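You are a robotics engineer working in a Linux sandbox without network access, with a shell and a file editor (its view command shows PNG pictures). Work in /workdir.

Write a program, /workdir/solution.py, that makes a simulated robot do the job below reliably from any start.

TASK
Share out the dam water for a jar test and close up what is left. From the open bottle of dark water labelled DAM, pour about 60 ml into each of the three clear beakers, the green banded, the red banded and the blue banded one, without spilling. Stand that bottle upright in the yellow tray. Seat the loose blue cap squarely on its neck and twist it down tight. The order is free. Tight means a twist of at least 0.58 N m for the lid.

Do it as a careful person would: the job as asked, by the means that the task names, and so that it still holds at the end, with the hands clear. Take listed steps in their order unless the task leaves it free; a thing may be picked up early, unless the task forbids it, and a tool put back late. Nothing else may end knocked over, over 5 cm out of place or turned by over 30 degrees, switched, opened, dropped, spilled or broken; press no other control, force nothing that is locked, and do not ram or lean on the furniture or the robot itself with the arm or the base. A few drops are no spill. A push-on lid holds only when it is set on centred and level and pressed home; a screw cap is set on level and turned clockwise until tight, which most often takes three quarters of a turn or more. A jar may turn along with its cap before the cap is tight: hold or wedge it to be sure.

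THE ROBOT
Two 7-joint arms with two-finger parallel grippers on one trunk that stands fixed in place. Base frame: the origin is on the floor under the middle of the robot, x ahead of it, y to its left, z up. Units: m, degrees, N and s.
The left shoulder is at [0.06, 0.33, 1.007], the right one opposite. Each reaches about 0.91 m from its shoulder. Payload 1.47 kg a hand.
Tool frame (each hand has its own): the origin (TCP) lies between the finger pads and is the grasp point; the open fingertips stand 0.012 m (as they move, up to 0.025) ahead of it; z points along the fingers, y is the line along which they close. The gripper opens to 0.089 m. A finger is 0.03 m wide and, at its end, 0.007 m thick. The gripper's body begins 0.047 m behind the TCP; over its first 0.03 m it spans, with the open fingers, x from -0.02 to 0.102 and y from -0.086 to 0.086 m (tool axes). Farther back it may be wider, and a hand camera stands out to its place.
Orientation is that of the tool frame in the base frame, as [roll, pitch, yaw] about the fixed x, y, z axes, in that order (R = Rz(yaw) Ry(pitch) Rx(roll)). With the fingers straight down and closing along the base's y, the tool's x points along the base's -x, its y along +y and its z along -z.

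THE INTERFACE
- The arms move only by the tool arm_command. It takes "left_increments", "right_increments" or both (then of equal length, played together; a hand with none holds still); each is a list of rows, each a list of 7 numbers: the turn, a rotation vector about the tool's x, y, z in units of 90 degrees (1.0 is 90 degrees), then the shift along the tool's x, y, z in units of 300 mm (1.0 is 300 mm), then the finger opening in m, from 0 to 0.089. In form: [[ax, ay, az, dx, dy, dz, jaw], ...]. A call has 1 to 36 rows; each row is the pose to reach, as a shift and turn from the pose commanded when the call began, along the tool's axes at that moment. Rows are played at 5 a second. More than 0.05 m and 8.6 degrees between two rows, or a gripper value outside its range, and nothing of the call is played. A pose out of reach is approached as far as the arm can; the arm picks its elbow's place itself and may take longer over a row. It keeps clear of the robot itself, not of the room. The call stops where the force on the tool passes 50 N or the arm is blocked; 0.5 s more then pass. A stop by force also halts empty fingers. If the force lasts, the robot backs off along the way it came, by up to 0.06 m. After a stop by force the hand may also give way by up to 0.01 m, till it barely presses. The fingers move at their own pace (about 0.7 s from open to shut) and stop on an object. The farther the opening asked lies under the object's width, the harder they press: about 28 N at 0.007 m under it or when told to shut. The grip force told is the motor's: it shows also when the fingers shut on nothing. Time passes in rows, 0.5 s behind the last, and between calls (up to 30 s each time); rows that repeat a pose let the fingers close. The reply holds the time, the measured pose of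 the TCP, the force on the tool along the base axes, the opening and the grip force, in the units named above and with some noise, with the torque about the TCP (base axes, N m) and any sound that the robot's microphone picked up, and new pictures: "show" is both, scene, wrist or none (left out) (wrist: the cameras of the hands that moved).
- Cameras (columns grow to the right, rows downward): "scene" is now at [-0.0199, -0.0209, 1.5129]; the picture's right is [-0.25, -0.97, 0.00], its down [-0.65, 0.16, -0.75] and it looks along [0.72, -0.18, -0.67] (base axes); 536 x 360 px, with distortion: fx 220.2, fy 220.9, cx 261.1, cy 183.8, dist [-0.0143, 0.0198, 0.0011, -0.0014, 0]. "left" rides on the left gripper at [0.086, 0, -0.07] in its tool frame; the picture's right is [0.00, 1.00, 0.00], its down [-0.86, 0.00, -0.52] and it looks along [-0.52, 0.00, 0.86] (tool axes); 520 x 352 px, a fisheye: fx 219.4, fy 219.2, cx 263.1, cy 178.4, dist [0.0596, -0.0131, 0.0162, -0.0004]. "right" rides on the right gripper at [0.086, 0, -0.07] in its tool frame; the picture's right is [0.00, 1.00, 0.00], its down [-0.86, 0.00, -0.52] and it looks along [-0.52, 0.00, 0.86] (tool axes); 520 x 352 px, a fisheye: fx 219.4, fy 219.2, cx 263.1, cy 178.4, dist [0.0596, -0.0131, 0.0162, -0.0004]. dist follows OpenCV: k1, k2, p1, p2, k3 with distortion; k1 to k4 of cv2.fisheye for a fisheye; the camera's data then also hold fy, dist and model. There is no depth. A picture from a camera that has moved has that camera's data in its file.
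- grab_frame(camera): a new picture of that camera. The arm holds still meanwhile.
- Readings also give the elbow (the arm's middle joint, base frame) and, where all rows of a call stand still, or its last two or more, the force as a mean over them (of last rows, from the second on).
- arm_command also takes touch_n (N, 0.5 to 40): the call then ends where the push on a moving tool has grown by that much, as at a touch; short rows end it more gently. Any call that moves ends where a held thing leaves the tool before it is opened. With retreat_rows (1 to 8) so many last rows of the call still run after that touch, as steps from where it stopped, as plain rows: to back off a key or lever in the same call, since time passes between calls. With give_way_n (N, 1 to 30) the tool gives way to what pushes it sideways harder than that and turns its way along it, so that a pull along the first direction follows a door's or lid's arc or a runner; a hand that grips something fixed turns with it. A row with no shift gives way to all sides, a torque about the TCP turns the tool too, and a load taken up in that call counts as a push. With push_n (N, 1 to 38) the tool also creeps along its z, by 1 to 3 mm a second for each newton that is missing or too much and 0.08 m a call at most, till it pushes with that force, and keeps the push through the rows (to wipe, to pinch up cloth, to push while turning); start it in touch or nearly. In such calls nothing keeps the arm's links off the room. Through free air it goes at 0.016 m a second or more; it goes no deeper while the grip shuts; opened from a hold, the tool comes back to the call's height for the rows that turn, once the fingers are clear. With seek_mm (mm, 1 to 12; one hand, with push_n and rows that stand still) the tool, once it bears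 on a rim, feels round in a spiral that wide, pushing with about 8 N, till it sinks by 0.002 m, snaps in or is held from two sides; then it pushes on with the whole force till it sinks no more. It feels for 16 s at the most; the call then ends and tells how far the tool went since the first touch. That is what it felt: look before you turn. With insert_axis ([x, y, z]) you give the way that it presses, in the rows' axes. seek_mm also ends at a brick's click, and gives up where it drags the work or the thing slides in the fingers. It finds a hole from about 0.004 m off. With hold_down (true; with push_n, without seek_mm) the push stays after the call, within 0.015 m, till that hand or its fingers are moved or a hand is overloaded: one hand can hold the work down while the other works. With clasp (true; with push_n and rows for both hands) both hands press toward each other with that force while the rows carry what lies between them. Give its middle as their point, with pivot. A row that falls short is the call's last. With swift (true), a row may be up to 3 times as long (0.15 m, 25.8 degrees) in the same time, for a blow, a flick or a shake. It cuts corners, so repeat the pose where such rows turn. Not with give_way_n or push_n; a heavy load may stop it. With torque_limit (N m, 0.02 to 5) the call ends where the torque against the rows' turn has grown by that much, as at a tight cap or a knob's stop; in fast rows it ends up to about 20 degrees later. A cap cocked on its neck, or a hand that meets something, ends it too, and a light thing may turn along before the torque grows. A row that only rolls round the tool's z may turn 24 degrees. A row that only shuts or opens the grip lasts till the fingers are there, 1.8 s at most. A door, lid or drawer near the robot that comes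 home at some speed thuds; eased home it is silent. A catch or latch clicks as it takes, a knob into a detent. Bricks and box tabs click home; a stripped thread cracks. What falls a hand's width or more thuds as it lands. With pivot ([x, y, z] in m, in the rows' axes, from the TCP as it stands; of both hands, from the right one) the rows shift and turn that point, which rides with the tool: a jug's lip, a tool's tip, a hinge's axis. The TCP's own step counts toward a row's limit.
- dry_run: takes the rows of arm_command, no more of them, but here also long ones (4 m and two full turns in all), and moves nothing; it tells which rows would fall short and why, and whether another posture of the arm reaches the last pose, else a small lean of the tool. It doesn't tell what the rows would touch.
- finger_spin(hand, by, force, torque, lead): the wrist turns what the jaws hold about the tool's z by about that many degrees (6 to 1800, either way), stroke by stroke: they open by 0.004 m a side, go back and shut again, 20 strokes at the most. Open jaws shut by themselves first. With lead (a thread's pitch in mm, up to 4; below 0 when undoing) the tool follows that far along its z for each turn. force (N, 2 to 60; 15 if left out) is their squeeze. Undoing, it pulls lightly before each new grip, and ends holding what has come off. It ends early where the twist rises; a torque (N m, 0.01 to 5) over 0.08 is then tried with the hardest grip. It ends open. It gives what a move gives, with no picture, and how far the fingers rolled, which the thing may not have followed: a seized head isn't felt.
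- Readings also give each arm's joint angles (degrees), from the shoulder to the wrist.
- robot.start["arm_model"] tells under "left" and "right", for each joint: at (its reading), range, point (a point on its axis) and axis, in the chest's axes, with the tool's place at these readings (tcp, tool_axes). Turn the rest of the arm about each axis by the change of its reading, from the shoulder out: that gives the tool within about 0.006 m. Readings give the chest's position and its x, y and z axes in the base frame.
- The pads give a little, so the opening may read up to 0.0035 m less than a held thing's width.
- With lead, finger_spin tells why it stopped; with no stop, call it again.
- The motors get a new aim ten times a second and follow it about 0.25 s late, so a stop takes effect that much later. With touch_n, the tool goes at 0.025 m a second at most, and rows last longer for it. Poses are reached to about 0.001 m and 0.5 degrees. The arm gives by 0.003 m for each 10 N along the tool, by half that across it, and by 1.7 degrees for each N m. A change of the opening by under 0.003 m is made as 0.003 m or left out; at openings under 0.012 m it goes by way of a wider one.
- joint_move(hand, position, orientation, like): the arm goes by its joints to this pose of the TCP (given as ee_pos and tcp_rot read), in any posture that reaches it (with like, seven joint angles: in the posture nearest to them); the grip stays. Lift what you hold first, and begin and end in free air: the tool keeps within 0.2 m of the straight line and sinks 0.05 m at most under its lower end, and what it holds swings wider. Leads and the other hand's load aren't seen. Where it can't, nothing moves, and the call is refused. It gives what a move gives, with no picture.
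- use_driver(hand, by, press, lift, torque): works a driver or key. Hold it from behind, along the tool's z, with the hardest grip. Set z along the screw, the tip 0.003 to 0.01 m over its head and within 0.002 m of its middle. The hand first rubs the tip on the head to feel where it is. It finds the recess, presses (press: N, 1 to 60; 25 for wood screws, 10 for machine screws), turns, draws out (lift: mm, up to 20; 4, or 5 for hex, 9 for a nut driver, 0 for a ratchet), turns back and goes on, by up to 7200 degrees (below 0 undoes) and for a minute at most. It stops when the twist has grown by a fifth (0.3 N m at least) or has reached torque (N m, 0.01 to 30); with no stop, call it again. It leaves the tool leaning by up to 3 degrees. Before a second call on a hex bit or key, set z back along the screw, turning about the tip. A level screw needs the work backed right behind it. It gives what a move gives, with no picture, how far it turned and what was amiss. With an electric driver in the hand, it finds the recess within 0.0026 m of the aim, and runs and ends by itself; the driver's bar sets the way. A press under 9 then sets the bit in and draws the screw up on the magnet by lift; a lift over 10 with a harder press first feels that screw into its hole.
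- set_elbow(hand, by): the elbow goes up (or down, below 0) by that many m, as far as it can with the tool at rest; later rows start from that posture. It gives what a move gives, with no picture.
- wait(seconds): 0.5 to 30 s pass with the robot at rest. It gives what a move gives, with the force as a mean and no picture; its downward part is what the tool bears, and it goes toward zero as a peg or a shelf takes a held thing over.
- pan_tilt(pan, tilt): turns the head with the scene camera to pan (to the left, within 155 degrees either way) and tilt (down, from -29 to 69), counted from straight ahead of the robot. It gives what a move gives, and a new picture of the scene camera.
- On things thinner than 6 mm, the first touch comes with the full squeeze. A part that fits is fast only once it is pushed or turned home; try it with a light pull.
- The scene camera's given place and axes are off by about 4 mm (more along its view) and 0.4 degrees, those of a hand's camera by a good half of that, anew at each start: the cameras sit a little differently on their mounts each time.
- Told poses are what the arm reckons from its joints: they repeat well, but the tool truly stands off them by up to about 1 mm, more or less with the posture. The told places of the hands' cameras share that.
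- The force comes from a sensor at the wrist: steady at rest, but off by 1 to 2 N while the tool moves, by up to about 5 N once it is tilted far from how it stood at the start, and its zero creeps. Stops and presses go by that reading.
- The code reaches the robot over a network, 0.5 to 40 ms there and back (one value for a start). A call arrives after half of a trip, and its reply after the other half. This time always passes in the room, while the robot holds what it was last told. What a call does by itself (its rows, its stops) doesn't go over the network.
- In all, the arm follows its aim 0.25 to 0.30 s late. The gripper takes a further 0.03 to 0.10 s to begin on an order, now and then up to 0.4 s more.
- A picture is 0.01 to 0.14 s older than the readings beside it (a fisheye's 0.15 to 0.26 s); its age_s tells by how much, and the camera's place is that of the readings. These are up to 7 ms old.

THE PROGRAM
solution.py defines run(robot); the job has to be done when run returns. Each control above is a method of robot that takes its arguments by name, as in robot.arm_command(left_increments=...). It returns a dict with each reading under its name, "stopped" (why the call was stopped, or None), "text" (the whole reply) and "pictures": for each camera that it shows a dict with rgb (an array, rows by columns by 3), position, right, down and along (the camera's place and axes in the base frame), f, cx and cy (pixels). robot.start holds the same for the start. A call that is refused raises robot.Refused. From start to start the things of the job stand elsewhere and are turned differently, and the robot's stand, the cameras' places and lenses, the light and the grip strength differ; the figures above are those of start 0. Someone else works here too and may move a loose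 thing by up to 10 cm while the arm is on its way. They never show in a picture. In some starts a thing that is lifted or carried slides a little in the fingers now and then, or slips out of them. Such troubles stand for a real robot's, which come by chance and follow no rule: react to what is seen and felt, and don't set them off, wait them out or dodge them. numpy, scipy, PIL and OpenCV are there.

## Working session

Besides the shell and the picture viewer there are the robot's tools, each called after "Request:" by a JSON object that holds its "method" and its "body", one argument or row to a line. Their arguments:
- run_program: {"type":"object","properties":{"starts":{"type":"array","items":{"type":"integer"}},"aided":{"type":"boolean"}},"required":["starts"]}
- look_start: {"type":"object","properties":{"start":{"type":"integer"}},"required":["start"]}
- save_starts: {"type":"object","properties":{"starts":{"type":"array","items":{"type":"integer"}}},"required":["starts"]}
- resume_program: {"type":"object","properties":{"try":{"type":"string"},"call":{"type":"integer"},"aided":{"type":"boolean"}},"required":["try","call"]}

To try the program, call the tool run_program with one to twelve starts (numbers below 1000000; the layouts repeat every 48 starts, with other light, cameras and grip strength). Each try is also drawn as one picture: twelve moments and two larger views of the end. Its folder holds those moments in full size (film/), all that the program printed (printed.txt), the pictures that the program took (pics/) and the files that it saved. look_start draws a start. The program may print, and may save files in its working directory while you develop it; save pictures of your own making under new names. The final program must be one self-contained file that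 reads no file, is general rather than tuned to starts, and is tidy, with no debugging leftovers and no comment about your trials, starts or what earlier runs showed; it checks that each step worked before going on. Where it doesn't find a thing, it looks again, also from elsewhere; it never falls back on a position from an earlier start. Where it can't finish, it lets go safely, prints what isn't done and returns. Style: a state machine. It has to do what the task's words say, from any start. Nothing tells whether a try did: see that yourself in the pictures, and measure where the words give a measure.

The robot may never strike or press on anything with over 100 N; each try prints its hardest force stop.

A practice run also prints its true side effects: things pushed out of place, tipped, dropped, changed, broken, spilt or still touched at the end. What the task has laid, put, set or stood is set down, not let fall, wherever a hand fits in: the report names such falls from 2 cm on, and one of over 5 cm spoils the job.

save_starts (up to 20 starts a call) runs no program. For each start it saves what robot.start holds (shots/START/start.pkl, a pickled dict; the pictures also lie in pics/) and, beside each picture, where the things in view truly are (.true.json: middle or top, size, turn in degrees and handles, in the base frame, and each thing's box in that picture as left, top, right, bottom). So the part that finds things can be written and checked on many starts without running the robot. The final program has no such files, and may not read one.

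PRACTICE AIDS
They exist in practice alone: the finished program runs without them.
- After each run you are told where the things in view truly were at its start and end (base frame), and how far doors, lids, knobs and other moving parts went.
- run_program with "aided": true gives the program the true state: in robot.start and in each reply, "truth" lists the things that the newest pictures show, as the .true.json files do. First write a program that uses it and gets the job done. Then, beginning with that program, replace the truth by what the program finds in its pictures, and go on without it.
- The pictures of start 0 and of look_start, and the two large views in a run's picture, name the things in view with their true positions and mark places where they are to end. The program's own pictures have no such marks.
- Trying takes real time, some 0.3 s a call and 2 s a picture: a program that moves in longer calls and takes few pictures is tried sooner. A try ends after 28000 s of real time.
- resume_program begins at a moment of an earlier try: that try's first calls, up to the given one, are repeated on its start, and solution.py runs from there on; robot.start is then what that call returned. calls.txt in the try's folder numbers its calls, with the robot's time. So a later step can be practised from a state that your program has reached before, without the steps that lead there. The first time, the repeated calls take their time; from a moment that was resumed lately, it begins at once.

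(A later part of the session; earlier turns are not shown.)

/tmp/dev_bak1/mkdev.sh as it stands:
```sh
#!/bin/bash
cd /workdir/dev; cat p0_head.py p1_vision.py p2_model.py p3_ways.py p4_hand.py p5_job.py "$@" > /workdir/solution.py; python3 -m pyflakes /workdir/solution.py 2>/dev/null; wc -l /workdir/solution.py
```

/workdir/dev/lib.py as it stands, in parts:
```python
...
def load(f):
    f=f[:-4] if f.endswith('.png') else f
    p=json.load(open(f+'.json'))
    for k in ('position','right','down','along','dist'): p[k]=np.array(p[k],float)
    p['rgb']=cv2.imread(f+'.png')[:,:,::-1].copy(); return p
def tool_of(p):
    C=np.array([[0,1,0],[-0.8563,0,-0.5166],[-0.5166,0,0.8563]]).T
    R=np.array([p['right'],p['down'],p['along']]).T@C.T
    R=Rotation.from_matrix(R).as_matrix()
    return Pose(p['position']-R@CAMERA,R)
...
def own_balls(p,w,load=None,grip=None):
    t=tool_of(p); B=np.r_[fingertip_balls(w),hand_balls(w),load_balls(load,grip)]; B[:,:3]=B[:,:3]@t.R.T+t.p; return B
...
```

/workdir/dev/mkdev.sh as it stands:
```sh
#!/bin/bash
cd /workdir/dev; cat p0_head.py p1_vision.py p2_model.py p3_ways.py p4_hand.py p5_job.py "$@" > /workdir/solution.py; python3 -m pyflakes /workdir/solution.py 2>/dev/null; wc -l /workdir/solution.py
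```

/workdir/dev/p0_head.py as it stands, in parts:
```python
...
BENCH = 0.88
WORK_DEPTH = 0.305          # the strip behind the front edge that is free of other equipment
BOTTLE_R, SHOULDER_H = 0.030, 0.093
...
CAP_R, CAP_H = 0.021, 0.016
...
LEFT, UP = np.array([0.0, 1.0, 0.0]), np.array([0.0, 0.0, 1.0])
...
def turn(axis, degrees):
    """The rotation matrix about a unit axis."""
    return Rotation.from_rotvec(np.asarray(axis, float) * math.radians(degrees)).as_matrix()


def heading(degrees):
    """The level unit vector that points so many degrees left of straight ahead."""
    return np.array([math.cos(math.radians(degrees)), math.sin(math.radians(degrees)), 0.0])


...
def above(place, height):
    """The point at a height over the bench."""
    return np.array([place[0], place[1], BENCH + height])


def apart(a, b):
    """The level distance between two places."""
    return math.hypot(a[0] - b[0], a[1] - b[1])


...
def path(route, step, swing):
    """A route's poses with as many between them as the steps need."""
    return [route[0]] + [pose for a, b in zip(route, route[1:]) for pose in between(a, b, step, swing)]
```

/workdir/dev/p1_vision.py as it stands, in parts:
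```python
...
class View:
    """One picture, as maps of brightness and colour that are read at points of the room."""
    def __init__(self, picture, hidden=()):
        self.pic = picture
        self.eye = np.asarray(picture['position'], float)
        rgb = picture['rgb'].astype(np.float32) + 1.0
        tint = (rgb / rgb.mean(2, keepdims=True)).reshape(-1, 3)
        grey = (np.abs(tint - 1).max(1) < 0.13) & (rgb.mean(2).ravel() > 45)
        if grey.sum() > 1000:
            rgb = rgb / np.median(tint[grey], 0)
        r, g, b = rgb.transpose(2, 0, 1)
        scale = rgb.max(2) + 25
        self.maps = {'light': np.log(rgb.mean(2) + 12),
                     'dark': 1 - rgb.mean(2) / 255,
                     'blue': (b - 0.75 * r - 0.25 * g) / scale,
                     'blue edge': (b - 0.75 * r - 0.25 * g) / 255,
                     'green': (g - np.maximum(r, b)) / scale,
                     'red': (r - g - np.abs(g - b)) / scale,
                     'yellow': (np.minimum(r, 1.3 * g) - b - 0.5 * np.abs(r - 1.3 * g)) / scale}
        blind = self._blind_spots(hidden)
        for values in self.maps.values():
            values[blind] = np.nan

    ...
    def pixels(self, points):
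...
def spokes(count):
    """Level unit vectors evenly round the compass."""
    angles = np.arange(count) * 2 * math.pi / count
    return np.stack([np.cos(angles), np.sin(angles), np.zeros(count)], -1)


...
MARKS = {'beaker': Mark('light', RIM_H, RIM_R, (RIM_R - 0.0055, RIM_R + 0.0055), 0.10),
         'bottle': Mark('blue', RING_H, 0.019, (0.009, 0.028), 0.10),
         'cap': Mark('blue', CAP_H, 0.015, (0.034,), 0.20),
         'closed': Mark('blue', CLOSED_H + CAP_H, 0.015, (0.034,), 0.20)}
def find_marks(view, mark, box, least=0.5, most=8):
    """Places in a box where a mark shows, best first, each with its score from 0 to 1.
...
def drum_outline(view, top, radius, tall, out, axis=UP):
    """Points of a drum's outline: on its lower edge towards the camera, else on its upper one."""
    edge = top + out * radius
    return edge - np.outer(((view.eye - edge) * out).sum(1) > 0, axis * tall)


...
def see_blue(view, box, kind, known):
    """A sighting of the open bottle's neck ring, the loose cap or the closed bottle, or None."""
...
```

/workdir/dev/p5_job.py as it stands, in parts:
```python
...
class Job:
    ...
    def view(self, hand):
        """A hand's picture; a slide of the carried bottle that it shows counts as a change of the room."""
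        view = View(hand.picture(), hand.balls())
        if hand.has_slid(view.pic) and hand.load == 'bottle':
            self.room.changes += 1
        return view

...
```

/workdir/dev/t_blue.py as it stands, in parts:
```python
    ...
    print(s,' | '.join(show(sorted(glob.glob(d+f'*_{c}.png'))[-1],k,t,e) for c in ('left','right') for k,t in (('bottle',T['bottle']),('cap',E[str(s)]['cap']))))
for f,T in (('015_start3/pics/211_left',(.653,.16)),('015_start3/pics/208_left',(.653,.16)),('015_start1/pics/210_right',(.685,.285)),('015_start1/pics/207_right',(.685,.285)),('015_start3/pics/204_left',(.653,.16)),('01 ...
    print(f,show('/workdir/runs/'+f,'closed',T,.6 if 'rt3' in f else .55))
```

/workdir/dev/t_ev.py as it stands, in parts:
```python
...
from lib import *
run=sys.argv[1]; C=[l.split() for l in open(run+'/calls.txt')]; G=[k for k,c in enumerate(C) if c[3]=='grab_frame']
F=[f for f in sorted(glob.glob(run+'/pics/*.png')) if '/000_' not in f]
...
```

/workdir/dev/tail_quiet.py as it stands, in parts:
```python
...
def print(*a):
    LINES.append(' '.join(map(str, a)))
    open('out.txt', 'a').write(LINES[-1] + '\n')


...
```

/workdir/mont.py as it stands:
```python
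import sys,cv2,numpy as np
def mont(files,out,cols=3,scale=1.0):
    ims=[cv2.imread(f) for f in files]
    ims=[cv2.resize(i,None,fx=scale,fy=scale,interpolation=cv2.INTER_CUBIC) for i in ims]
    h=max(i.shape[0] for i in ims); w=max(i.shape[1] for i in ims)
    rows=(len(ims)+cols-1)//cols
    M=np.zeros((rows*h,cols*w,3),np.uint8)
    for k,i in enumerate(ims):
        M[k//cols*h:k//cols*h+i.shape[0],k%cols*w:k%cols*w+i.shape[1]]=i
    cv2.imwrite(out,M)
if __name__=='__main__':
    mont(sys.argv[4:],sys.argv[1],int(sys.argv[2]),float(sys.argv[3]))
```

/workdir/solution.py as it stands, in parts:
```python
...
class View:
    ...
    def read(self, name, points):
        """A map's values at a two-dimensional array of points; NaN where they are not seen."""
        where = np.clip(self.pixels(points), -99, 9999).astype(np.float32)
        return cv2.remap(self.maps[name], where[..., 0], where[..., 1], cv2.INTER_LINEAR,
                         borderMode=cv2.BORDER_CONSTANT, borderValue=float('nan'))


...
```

Request:
{"method": "resume_program", "body": {
  "try": "035_start3044",
  "call": 179
}}

```text
start 3044: the program ran to its end; ended at 493 s after 124 calls; force stops 0; side effects: bottle dam tipped; picture: runs/041_start3044/film.png
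truly, at the start (base frame, m): sample bottle middle [0.728, -0.18, 0.946], turned -74.0 degrees; green banded beaker middle [0.82, -0.211, 0.925], turned 0.0 degrees; red banded beaker middle [0.678, -0.439, 0.925], turned 160.0 degrees; blue banded beaker middle [0.744, -0.323, 0.925], turned 152.0 degrees; yellow fittings tray top [0.763, 0.113, 0.883], turned 6.0 degrees
truly, at the end (base frame, m): sample bottle middle [0.72, -0.246, 0.91], turned -53.0 degrees; green banded beaker middle [0.82, -0.211, 0.925], turned 0.0 degrees; red banded beaker middle [0.678, -0.439, 0.925], turned 160.0 degrees; blue banded beaker middle [0.744, -0.323, 0.925], turned 151.0 degrees; yellow fittings tray top [0.763, 0.113, 0.883], turned 6.0 degrees
truly, parts that move: ball valve handle turns from 0 (shut) to 90 (open) degrees: -0 at the start, -0 to -0 on the way, -0 at the end; elbows drawer slides from 0 (shut) to 368 (open) mm: 0 at the start, 0 to 0 on the way, 0 at the end; turbidity meter read button slides from 0 (shut) to 3 (open) mm: -0 at the start, -0 to -0 on the way, -0 at the end
survey
pick_up_fallen
   middle [ 0.718 -0.241  0.91 ] [0.81 0.59 0.  ]
   plan right swing None
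   plan right here None
  the right hand has no clear way to the bottle
recover
survey
pick_up_fallen
   middle [ 0.724 -0.246  0.91 ] [0.74 0.67 0.  ]
   plan right swing None
   plan right here None
  the right hand has no clear way to the bottle
recover
survey
pick_up_fallen
   middle [ 0.718 -0.24   0.91 ] [0.81 0.59 0.  ]
   plan right swing None
   plan right here None
  the right hand has no clear way to the bottle
recover
survey
pick_up_fallen
   middle [ 0.725 -0.247  0.91 ] [0.74 0.67 0.  ]
   plan right swing None
   plan right here None
  the right hand has no clear way to the bottle
recover
survey
pick_up_fallen
   middle [ 0.724 -0.245  0.91 ] [0.74 0.67 0.  ]
   plan right swing None
   plan right here None
  the right hand has no clear way to the bottle
recover
survey
pick_up_fallen
   middle [ 0.725 -0.246  0.91 ] [0.74 0.67 0.  ]
   plan right swing None
   plan right here None
  the right hand has no clear way to the bottle
recover
survey
give_up
recover
Not done: the bottle is not in the tray
```

Request:
{"method": "resume_program", "body": {
  "try": "032_start3039",
  "call": 190
}}

```text
start 3039: the program ran to its end; ended at 594 s after 147 calls; force stops 0; side effects: none; picture: runs/042_start3039/film.png
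truly, at the start (base frame, m): sample bottle middle [0.761, 0.007, 0.946], turned 173.0 degrees; green banded beaker middle [0.749, -0.125, 0.925], turned -48.0 degrees; red banded beaker middle [0.828, -0.276, 0.925], turned -134.0 degrees; blue banded beaker middle [0.664, -0.353, 0.925], turned 23.0 degrees; yellow fittings tray top [0.7, 0.219, 0.883], turned -109.0 degrees
truly, at the end (base frame, m): sample bottle middle [0.704, 0.225, 0.95], turned -134.0 degrees; green banded beaker middle [0.749, -0.125, 0.925], turned -48.0 degrees; red banded beaker middle [0.828, -0.276, 0.925], turned -134.0 degrees; blue banded beaker middle [0.664, -0.353, 0.925], turned 23.0 degrees; yellow fittings tray top [0.7, 0.219, 0.883], turned -109.0 degrees; lid middle [0.704, 0.225, 1.013], turned 119.0 degrees; fittings tray middle [0.7, 0.219, 0.9], turned -109.0 degrees
truly, parts that move: ball valve handle turns from 0 (shut) to 90 (open) degrees: -0 at the start, -0 to -0 on the way, -0 at the end; elbows drawer slides from 0 (shut) to 368 (open) mm: 0 at the start, 0 to 0 on the way, 0 at the end; pump rollers turns from 0 (shut) to 360 (open) degrees: -0 at the start, -0 to -0 on the way, -0 at the end; turbidity meter power button slides from 0 (shut) to 3 (open) mm: -0 at the start, -0 to -0 on the way, -0 at the end
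survey
pick_up_fallen
   middle [ 0.709 -0.288  0.91 ] [ 0.78 -0.63  0.  ]
   plan right swing (np.float64(-9.0), array([ 0.658, -0.247,  0.91 ]), np.float64(0.018), -15)
   plan right here (np.float64(-8.1), array([ 0.658, -0.247,  0.91 ]), np.float64(0.018), -15)
  the bottle has left the right hand
recover
survey
pick_up_fallen
   middle [ 0.807 -0.338  0.91 ] [-0.87  0.5   0.  ]
   plan right swing None
   plan right here None
  the right hand has no clear way to the bottle
recover
survey
pick_up_fallen
   middle [ 0.704 -0.276  0.91 ] [ 0.87 -0.5   0.  ]
   plan right swing (np.float64(-6.9), array([ 0.647, -0.243,  0.91 ]), np.float64(0.018), -15)
   plan right here (np.float64(-6.4), array([ 0.647, -0.243,  0.91 ]), np.float64(0.018), -15)
recover
   plan right here (np.float64(-15.4), array([ 0.71 , -0.225]), np.float64(0.018), -15)
survey
pick_up_fallen
   middle [ 0.711 -0.22   0.91 ] [ 0.91 -0.41  0.  ]
   plan right swing (np.float64(-5.9), array([ 0.651, -0.193,  0.91 ]), np.float64(0.018), -15)
   plan right here (np.float64(-4.7), array([ 0.651, -0.193,  0.91 ]), np.float64(0.04), 0)
recover
   plan right here (np.float64(-1.2), array([ 0.645, -0.085]), np.float64(0.04), 0)
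survey
take_bottle
   plan right swing (np.float64(-1.7), array([ 0.645, -0.085]), np.float64(0.062), 22)
   plan right here (np.float64(-1.7), array([ 0.65 , -0.082]), np.float64(0.062), 22)
stand_in_tray
   plan right here (np.float64(-0.6), array([0.705, 0.225]), np.float64(0.062), 22)
survey
Done.
```

```bash
cd /workdir/dev; ./mkdev.sh; cp ../solution.py clean_v5.py; diff clean_v4.py clean_v5.py | grep -c '^[<>]'; awk 'length>120' clean_v5.py; python3 -c "import ast;ast.parse(open('clean_v5.py').read())"; grep -n "open(\|truth\|pickle" clean_v5.py
```

```text
1664 /workdir/solution.py
154
```

Request:
{"method": "run_program", "body": {
  "starts": [3046,3038]
}}

```text
start 3046: the program ran to its end; ended at 323 s after 183 calls; force stops 0; side effects: none; picture: runs/043_start3046/film.png
truly, at the start (base frame, m): sample bottle middle [0.71, 0.117, 0.946], turned 8.0 degrees; green banded beaker middle [0.735, -0.031, 0.925], turned -79.0 degrees; red banded beaker middle [0.688, -0.288, 0.925], turned 104.0 degrees; blue banded beaker middle [0.578, -0.03, 0.925], turned -89.0 degrees; yellow fittings tray top [0.721, 0.317, 0.883], turned -92.0 degrees
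truly, at the end (base frame, m): sample bottle middle [0.732, 0.329, 0.95], turned 75.0 degrees; green banded beaker middle [0.735, -0.031, 0.925], turned -79.0 degrees; red banded beaker middle [0.688, -0.288, 0.925], turned 104.0 degrees; blue banded beaker middle [0.578, -0.03, 0.925], turned -89.0 degrees; yellow fittings tray top [0.721, 0.317, 0.883], turned -92.0 degrees; lid middle [0.732, 0.329, 1.013], turned -107.0 degrees; fittings tray middle [0.721, 0.317, 0.9], turned -92.0 degrees
truly, parts that move: turbidity meter power button slides from 0 (shut) to 3 (open) mm: -0 at the start, -0 to -0 on the way, -0 at the end; turbidity meter zero button slides from 0 (shut) to 3 (open) mm: -0 at the start, -0 to -0 on the way, -0 at the end; ball valve handle turns from 0 (shut) to 90 (open) degrees: -0 at the start, -0 to -0 on the way, -0 at the end; turbidity meter read button slides from 0 (shut) to 3 (open) mm: -0 at the start, -0 to -0 on the way, -0 at the end; elbows drawer slides from 0 (shut) to 368 (open) mm: 0 at the start, 0 to 0 on the way, 0 at the end; left glassware cupboard door turns from 0 (shut) to 100 (open) degrees: 0 at the start, 0 to 0 on the way, 0 at the end; acidity meter read button slides from 0 (shut) to 3 (open) mm: -0 at the start, -0 to -0 on the way, -0 at the end; acidity meter power button slides from 0 (shut) to 3 (open) mm: -0 at the start, -0 to -0 on the way, -0 at the end
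survey
take_bottle
pour
  the bottle has slid by 6 mm
pour
  the green beaker has 13 ml
  the green beaker has 62 ml
pour
  the blue beaker has 36 ml
  the blue beaker has 61 ml
pour
  the red beaker has 40 ml
  the red beaker has 59 ml
pour
set_down
take_cap
steady_bottle
seat_cap
tighten
  the cap bears a twist of 0.66 N m
leave_bottle
take_bottle
stand_in_tray
survey
Done.

start 3038: the program ran to its end; ended at 247 s after 168 calls; force stops 0; side effects: none; picture: runs/043_start3038/film.png
truly, at the start (base frame, m): sample bottle middle [0.711, 0.181, 0.946], turned 108.0 degrees; green banded beaker middle [0.717, 0.088, 0.925], turned -88.0 degrees; red banded beaker middle [0.72, -0.045, 0.925], turned -171.0 degrees; blue banded beaker middle [0.611, -0.001, 0.925], turned -45.0 degrees; yellow fittings tray top [0.672, 0.42, 0.883], turned -109.0 degrees
truly, at the end (base frame, m): sample bottle middle [0.749, 0.171, 0.949], turned 109.0 degrees; green banded beaker middle [0.717, 0.088, 0.925], turned -88.0 degrees; red banded beaker middle [0.72, -0.045, 0.925], turned -171.0 degrees; blue banded beaker middle [0.611, -0.001, 0.925], turned -45.0 degrees; yellow fittings tray top [0.672, 0.42, 0.883], turned -109.0 degrees
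truly, parts that move: acidity meter read button slides from 0 (shut) to 3 (open) mm: -0 at the start, -0 to -0 on the way, -0 at the end; acidity meter power button slides from 0 (shut) to 3 (open) mm: -0 at the start, -0 to -0 on the way, -0 at the end; vials drawer slides from 0 (shut) to 368 (open) mm: 0 at the start, 0 to 0 on the way, 0 at the end; turbidity meter power button slides from 0 (shut) to 3 (open) mm: -0 at the start, -0 to -0 on the way, -0 at the end; turbidity meter zero button slides from 0 (shut) to 3 (open) mm: -0 at the start, -0 to -0 on the way, -0 at the end
survey
take_bottle
  the bottle has left the left hand
recover
survey
  not found: bottle
recover
survey
  not found: bottle
recover
survey
  not found: bottle
recover
survey
  not found: bottle
recover
survey
  not found: bottle
recover
survey
  not found: bottle
recover
survey
  not found: bottle
recover
survey
  not found: bottle
recover
survey
  not found: bottle
recover
give_up
recover
Not done: the green beaker has 0 ml; the red beaker has 0 ml; the blue beaker has 0 ml; the cap is not tight; the bottle is not in the tray
```

```bash
cd /workdir/runs/043_start3038; sed -n 1,30p calls.txt; ls pics/*.png | head -18; F=$(ls pics/*.png | grep -v /000_ | sed -n '5,13p'); python3 /workdir/mont.py /tmp/a.png 3 1.0 $F; echo $F; python3 -c "
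import json;print(json.load(open('/workdir/dev/edges.json'))['14'])"
```

```text
1 3.7 s joint_move
2 7.7 s joint_move
3 7.7 s grab_frame
4 7.7 s grab_frame
5 12.6 s joint_move
6 15.9 s joint_move
7 15.9 s grab_frame
8 16.4 s dry_run
9 17.4 s arm_command
10 17.4 s grab_frame
11 19.6 s arm_command
12 19.6 s grab_frame
13 22.0 s arm_command
14 22.0 s grab_frame
15 24.1 s arm_command
16 24.1 s grab_frame
17 26.4 s arm_command
18 27.5 s arm_command
19 29.1 s arm_command
20 30.3 s arm_command
21 31.8 s arm_command
22 33.6 s joint_move
23 36.2 s joint_move
24 38.8 s joint_move
25 38.8 s grab_frame
26 38.9 s grab_frame
27 41.3 s joint_move
28 43.5 s joint_move
29 43.5 s grab_frame
30 43.5 s grab_frame
pics/000_left.png
pics/000_right.png
pics/000_scene.png
pics/004_right.png
pics/005_left.png
pics/009_left.png
pics/012_left.png
pics/014_left.png
pics/017_left.png
pics/019_left.png
pics/031_right.png
pics/032_left.png
pics/035_right.png
pics/036_left.png
pics/040_right.png
pics/041_left.png
pics/050_right.png
pics/051_left.png
pics/014_left.png pics/017_left.png pics/019_left.png pics/031_right.png pics/032_left.png pics/035_right.png pics/036_left.png pics/040_right.png pics/041_left.png
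{'edge': 0.55, 'cap': [0.63, 0.23]}
```

View /tmp/a.png

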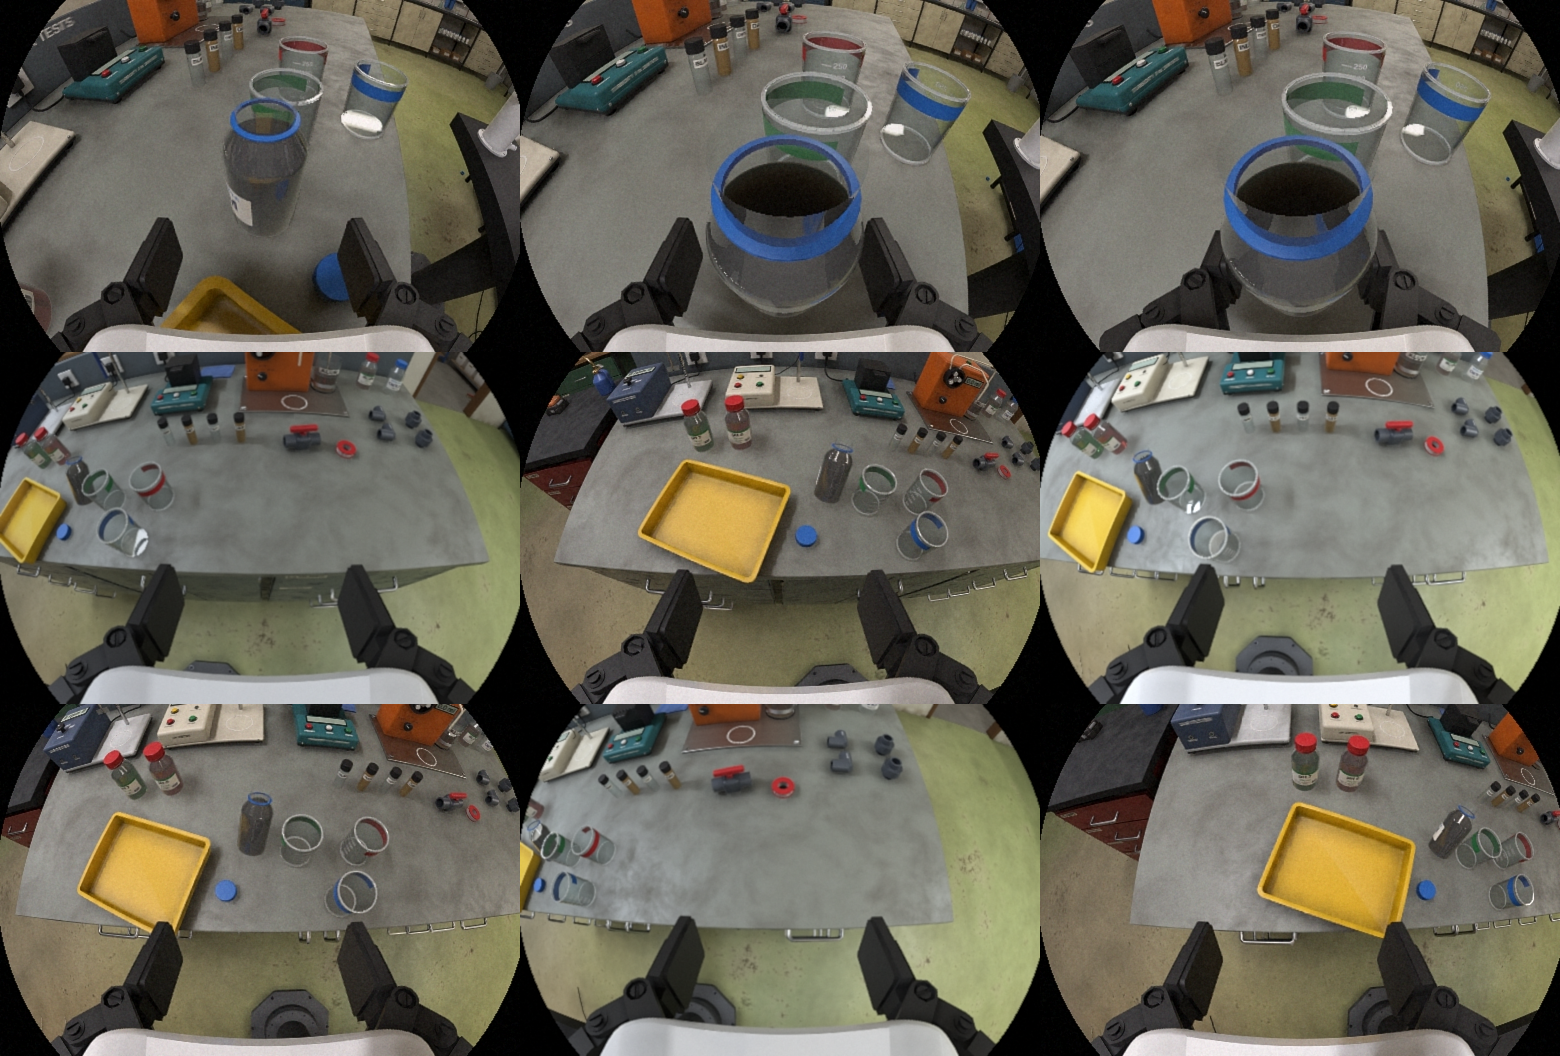

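```bash
cd /workdir/dev; cat > t_lean.py <<'E'
from lib import *
F=[f for f in sorted(glob.glob('../runs/043_start3038/pics/*.png')) if '/000_' not in f][7:]
rows=[]
for G in (F[:6],F[24:30],F[-6:]):
    row=[]
    for f in G:
        p=load(f); u,v=View(p).pixels(np.array([[.745,.171,.945]]))[0]
        M=np.array([[2.2,0,130-2.2*u],[0,2.2,150-2.2*v]]); row.append(cv2.warpAffine(p['rgb'][:,:,::-1].copy(),M,(260,300),flags=cv2.INTER_CUBIC))
    rows.append(np.hstack(row))
cv2.imwrite('/tmp/a.png',np.vstack(rows))
E
python3 t_lean.py
```

```text
(no output)
```

View /tmp/a.png

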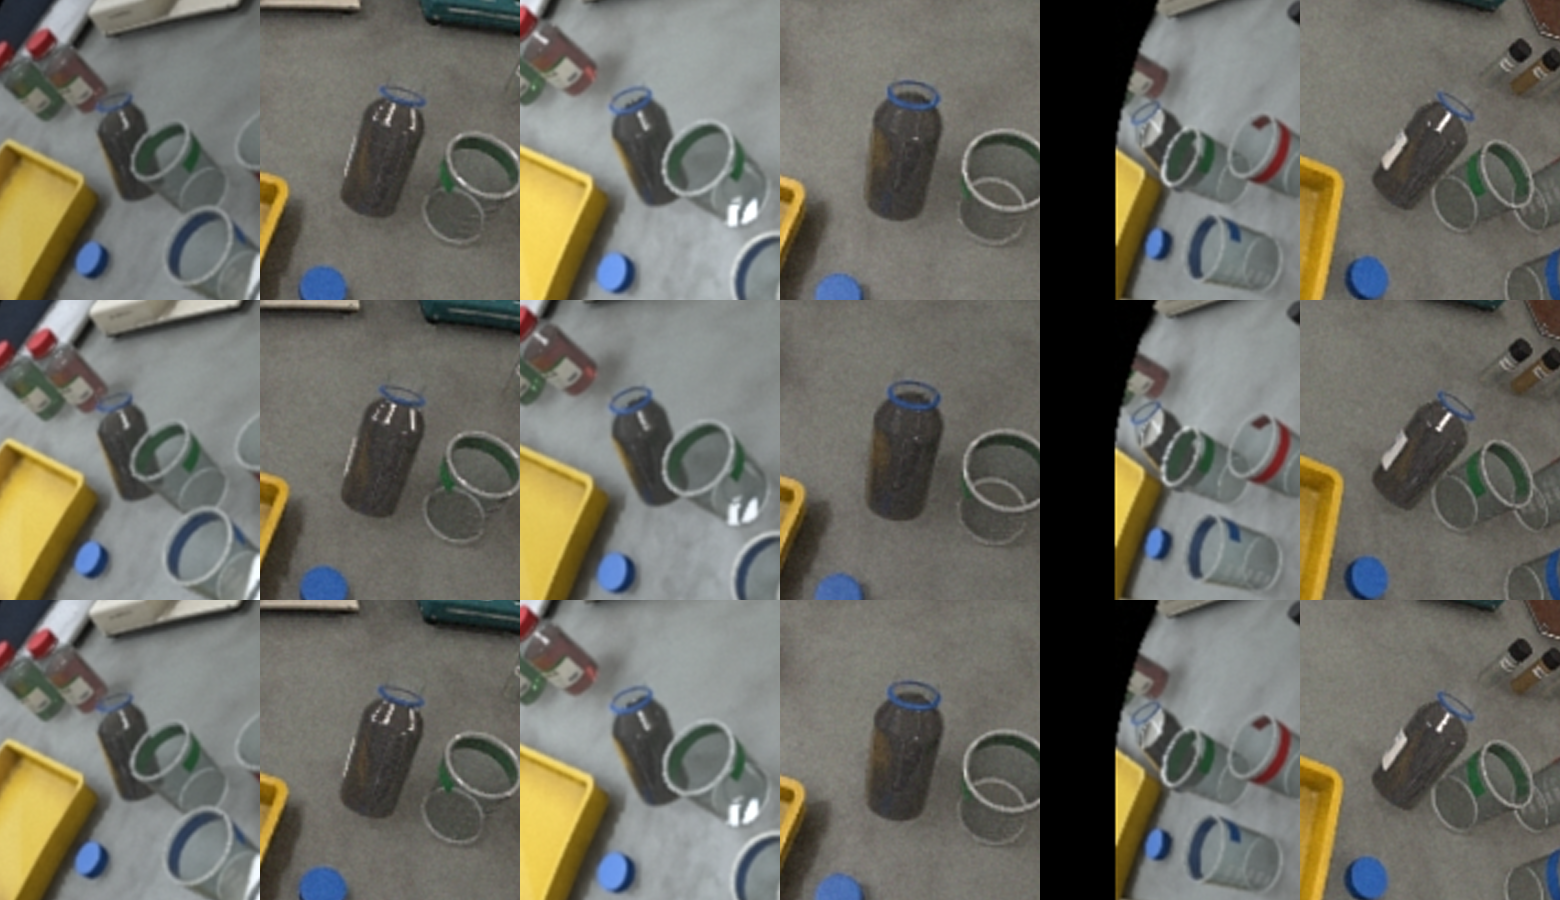

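```bash
cd /workdir/dev; grep -l "bottle has left\|bottle has le" ../runs/*/printed.txt ../runs/*/out.txt 2>/dev/null; cat > t_slip.py <<'E'
from lib import *
E=json.load(open('edges.json'))
for run in sys.argv[1:]:
    s=int(run.split('start')[-1])%48; box=(E[str(s)]['edge'],E[str(s)]['edge']+WORK_DEPTH,-.8,.8)
    F=[f for f in sorted(glob.glob(run+'/pics/*.png')) if '/000_' not in f]; P=[load(f) for f in F]; T=[tool_of(p) for p in P]
    for i in range(1,len(F)-2):
        survey=lambda t: abs(t.p[0]-.47)<.01 and abs(t.p[2]-1.18)<.01
        if T[i].p[2]-BENCH<.075 and T[i].R[2,2]>-.6 and survey(T[i+1]):
            t=T[i]; yaw=math.degrees(math.atan2(t.R[1,2],t.R[0,2])); was=t.p[:2]+heading(yaw)[:2]*.003
            S=[x for p in P[i+1:i+3] for k in('bottle','closed') for x in [see_blue(View(p,own_balls(p,.089)),box,k,{})] if x and apart(x.place,was)<.08]
            d=(max(S,key=lambda x:x.worth).place-was)@turn(UP,yaw)[:2,:2] if S else None
            print(run[-14:],os.path.basename(F[i]),'yaw %.0f dip %.0f h %.3f'%(yaw,-math.degrees(math.asin(t.R[2,2])),t.p[2]-BENCH),'moved (ahead,left) mm',None if d is None else (1e3*d).round())
E
python3 t_slip.py $(grep -l "bottle has left" ../runs/*/printed.txt ../runs/*/out.txt 2>/dev/null | xargs -n1 dirname | sort -u | grep -v 042_)
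```

```text
../runs/015_start3/printed.txt
../runs/022_start1041/printed.txt
../runs/026_start2063/printed.txt
../runs/027_start2051/printed.txt
../runs/029_start3036/printed.txt
../runs/029_start3038/printed.txt
../runs/042_start3039/printed.txt
../runs/043_start3038/printed.txt
../runs/022_start1041/out.txt
uns/015_start3 017_right.png yaw 12 dip 22 h 0.062 moved (ahead,left) mm [ 7. -4.]
/022_start1041 222_left.png yaw 54 dip 22 h 0.062 moved (ahead,left) mm [-3.  4.]
/026_start2063 196_left.png yaw 61 dip 22 h 0.061 moved (ahead,left) mm [1. 1.]
/027_start2051 286_left.png yaw 30 dip 22 h 0.062 moved (ahead,left) mm [ 6. -6.]
/029_start3036 019_right.png yaw -31 dip 22 h 0.062 moved (ahead,left) mm [ 1. -2.]
/029_start3038 193_left.png yaw -50 dip 22 h 0.061 moved (ahead,left) mm None
/043_start3038 019_left.png yaw -73 dip 22 h 0.062 moved (ahead,left) mm None
```

```bash
cd /workdir/dev; cat > t_slip2.py <<'E'
from lib import *
for run,pic in (('015_start3','017_right'),('022_start1041','222_left'),('026_start2063','196_left'),('027_start2051','286_left'),('029_start3036','019_right'),('029_start3038','193_left'),('043_start3038','019_left'),('029_start3046','211_left'),('029_start3045','018_right'),('029_start3035','019_left')):
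    run='../runs/'+run; C=[l.split() for l in open(run+'/calls.txt')]; G=[k for k,c in enumerate(C) if c[3]=='grab_frame']
    F=[os.path.basename(f)[:-4] for f in sorted(glob.glob(run+'/pics/*.png')) if '/000_' not in f]
    if pic not in F: pic=F[6]
    k=G[F.index(pic)]; print(run[8:],pic,'call',C[k+1][0],[(c[3][:4],round(float(c[1])-float(b[1]),1)) for b,c in zip(C[k-2:],C[k-1:k+3])])
E
python3 t_slip2.py; grep -h "left the tool" ../runs/*/log.txt ../runs/*/printed.txt 2>/dev/null | cut -c1-260 | head
```

```text
015_start3 017_right call 15 [('arm_', 1.6), ('grab', 0.0), ('arm_', 1.9), ('arm_', 1.6)]
022_start1041 222_left call 190 [('arm_', 1.9), ('grab', 0.0), ('arm_', 1.8), ('arm_', 1.1)]
026_start2063 196_left call 166 [('arm_', 1.9), ('grab', 0.1), ('arm_', 1.5), ('arm_', 1.2)]
027_start2051 286_left call 249 [('arm_', 1.9), ('grab', 0.0), ('arm_', 1.6), ('arm_', 1.6)]
029_start3036 019_right call 17 [('arm_', 1.9), ('grab', 0.0), ('arm_', 1.8), ('arm_', 1.1)]
029_start3038 193_left call 164 [('arm_', 1.9), ('grab', 0.0), ('arm_', 1.9), ('arm_', 1.2)]
043_start3038 019_left call 17 [('arm_', 2.1), ('grab', 0.0), ('arm_', 2.3), ('arm_', 1.1)]
029_start3046 211_left call 180 [('arm_', 1.9), ('grab', 0.0), ('arm_', 2.2), ('grab', 0.0)]
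029_start3045 019_right call 17 [('arm_', 2.0), ('grab', 0.0), ('arm_', 2.2), ('grab', 0.0)]
029_start3035 019_left call 17 [('arm_', 1.9), ('grab', 0.1), ('arm_', 2.2), ('grab', 0.0)]
150 arm_command play<move<back_off<recover<attempt t=286.5 ["right joints allow a turn about the tool's z of: [150.0, -190.0]", 'stops so far: 1, the hardest at 50 N', 'stopped in row 5 (right hand): the held thing left the tool; the commanded pose is now the 
131 arm_command play<move<back_off<recover<attempt t=251.9 ["right joints allow a turn about the tool's z of: [190.0, -210.0]", 'stops so far: 1, the hardest at 50 N', 'stopped in row 5 (left hand): the held thing left the tool; the commanded pose is now the m
190 arm_command play<play<move<take_bottle<attempt t=338.5 ["left joints allow a turn about the tool's z of: [290.0, -50.0]", 'stopped in row 7 (left hand): the held thing left the tool; the commanded pose is now the measured one']
<run_path>.Stuck: the right hand was stopped: stopped in row 5 (right hand): the held thing left the tool; the commanded pose is now the measured one
  the right hand was stopped: stopped in row 5 (left hand): the held thing left the tool; the commanded pose is now the measured one
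stopped in row 8 (left hand): the held thing left the tool; the commanded pose is now the measured one
```

```bash
cd /workdir/dev; cat > t_lean2.py <<'E'
from lib import *
F=[f for f in sorted(glob.glob('../runs/043_start3038/pics/*.png')) if '/000_' not in f][7:13]
V=[View(p,own_balls(p,.089)) for p in map(load,F)]; box=(.548,.548+WORK_DEPTH,-.8,.8)
for v in V: print([(p.round(3).tolist(),round(s,2)) for p,s in find_marks(v,MARKS['bottle'],box,least=.15,most=4)])
def scores(view, top, tall, shifts, axes):
    out = spokes(32)@axes.T
    edge = shifts[:, None] + drum_outline(view, top, CAP_R, tall, out, axes[:,2])
    across = out * max(0.0015, np.linalg.norm(top - view.eye) / view.pic['f'])
    rise = np.clip((view.read('blue', edge - across) - view.read('blue', edge + across)) / 0.2, -0.4, 1)
    return np.nansum(rise, 1) / np.maximum(np.isfinite(rise).sum(1), 24)
shifts=np.mgrid[-16:17:2,-16:17:2,0:1].reshape(3,-1).T/1000
for lean in (0,10,20,25,30,35,40):
    R=[]
    for to in range(0,360,15):
        A=turn(UP,to)@turn(LEFT,lean); top=above((.772,.168),BOTTLE_R*math.sin(math.radians(lean))+.117*A[2,2])
        S=[scores(v,top,.002,shifts,A) for v in V]
        s=np.mean([x.max() for x in S]); j=np.mean(S,0)
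        R.append((round(s,2),to,round(j.max(),2),(top+shifts[j.argmax()]).round(3).tolist(),[round(float(x.max()),2) for x in S]))
    print(lean,*sorted(R)[::-1][:2],sep='\n   ')
E
python3 t_lean2.py | sed 's/np.float32//g'
```

```text
[([0.6, -0.016], 0.41), ([0.78, 0.174], 0.26), ([0.592, 0.016], 0.22), ([0.62, -0.07], 0.2)]
[([0.584, 0.052], 0.45), ([0.774, 0.166], 0.39), ([0.6, 0.082], 0.24), ([0.72, 0.776], 0.23)]
[([0.776, 0.168], 0.42), ([0.608, 0.0], 0.37), ([0.55, -0.408], 0.29), ([0.598, 0.108], 0.2)]
[([0.602, 0.038], 0.5), ([0.77, 0.782], 0.42), ([0.772, 0.17], 0.4), ([0.61, 0.008], 0.32)]
[([0.608, -0.038], 0.45), ([0.55, -0.526], 0.3), ([0.638, -0.086], 0.26), ([0.55, -0.564], 0.23)]
[([0.598, 0.078], 0.4), ([0.772, 0.164], 0.36), ([0.548, 0.528], 0.32), ([0.698, 0.8], 0.25)]
0
   (np.float64(0.33), 345, np.float64(0.31), [0.772, 0.166, 0.997], [0.26, 0.39, 0.38, 0.51, 0.01, 0.43])
   (np.float64(0.33), 330, np.float64(0.31), [0.772, 0.166, 0.997], [0.26, 0.39, 0.38, 0.5, 0.01, 0.43])
10
   (np.float64(0.39), 345, np.float64(0.29), [0.768, 0.166, 1.0], [0.34, 0.44, 0.51, 0.54, 0.0, 0.49])
   (np.float64(0.39), 330, np.float64(0.3), [0.768, 0.166, 1.0], [0.37, 0.43, 0.53, 0.55, 0.0, 0.47])
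20
   (np.float64(0.48), 330, np.float64(0.29), [0.766, 0.168, 1.0], [0.5, 0.5, 0.66, 0.68, 0.01, 0.51])
   (np.float64(0.46), 345, np.float64(0.27), [0.766, 0.168, 1.0], [0.43, 0.5, 0.59, 0.69, 0.01, 0.56])
25
   (np.float64(0.48), 330, np.float64(0.3), [0.766, 0.168, 0.999], [0.54, 0.47, 0.66, 0.72, 0.02, 0.48])
   (np.float64(0.46), 345, np.float64(0.3), [0.766, 0.168, 0.999], [0.42, 0.48, 0.55, 0.72, 0.02, 0.54])
30
   (np.float64(0.42), 330, np.float64(0.29), [0.768, 0.168, 0.996], [0.51, 0.37, 0.61, 0.59, 0.02, 0.42])
   (np.float64(0.4), 315, np.float64(0.26), [0.768, 0.168, 0.996], [0.54, 0.32, 0.6, 0.55, 0.03, 0.38])
35
   (np.float64(0.36), 315, np.float64(0.24), [0.768, 0.17, 0.993], [0.48, 0.32, 0.53, 0.44, 0.04, 0.36])
   (np.float64(0.35), 330, np.float64(0.25), [0.768, 0.168, 0.993], [0.46, 0.32, 0.49, 0.44, 0.04, 0.36])
40
   (np.float64(0.33), 330, np.float64(0.21), [0.77, 0.17, 0.989], [0.44, 0.3, 0.42, 0.44, 0.05, 0.34])
   (np.float64(0.33), 315, np.float64(0.23), [0.77, 0.17, 0.989], [0.42, 0.32, 0.44, 0.4, 0.05, 0.34])
```

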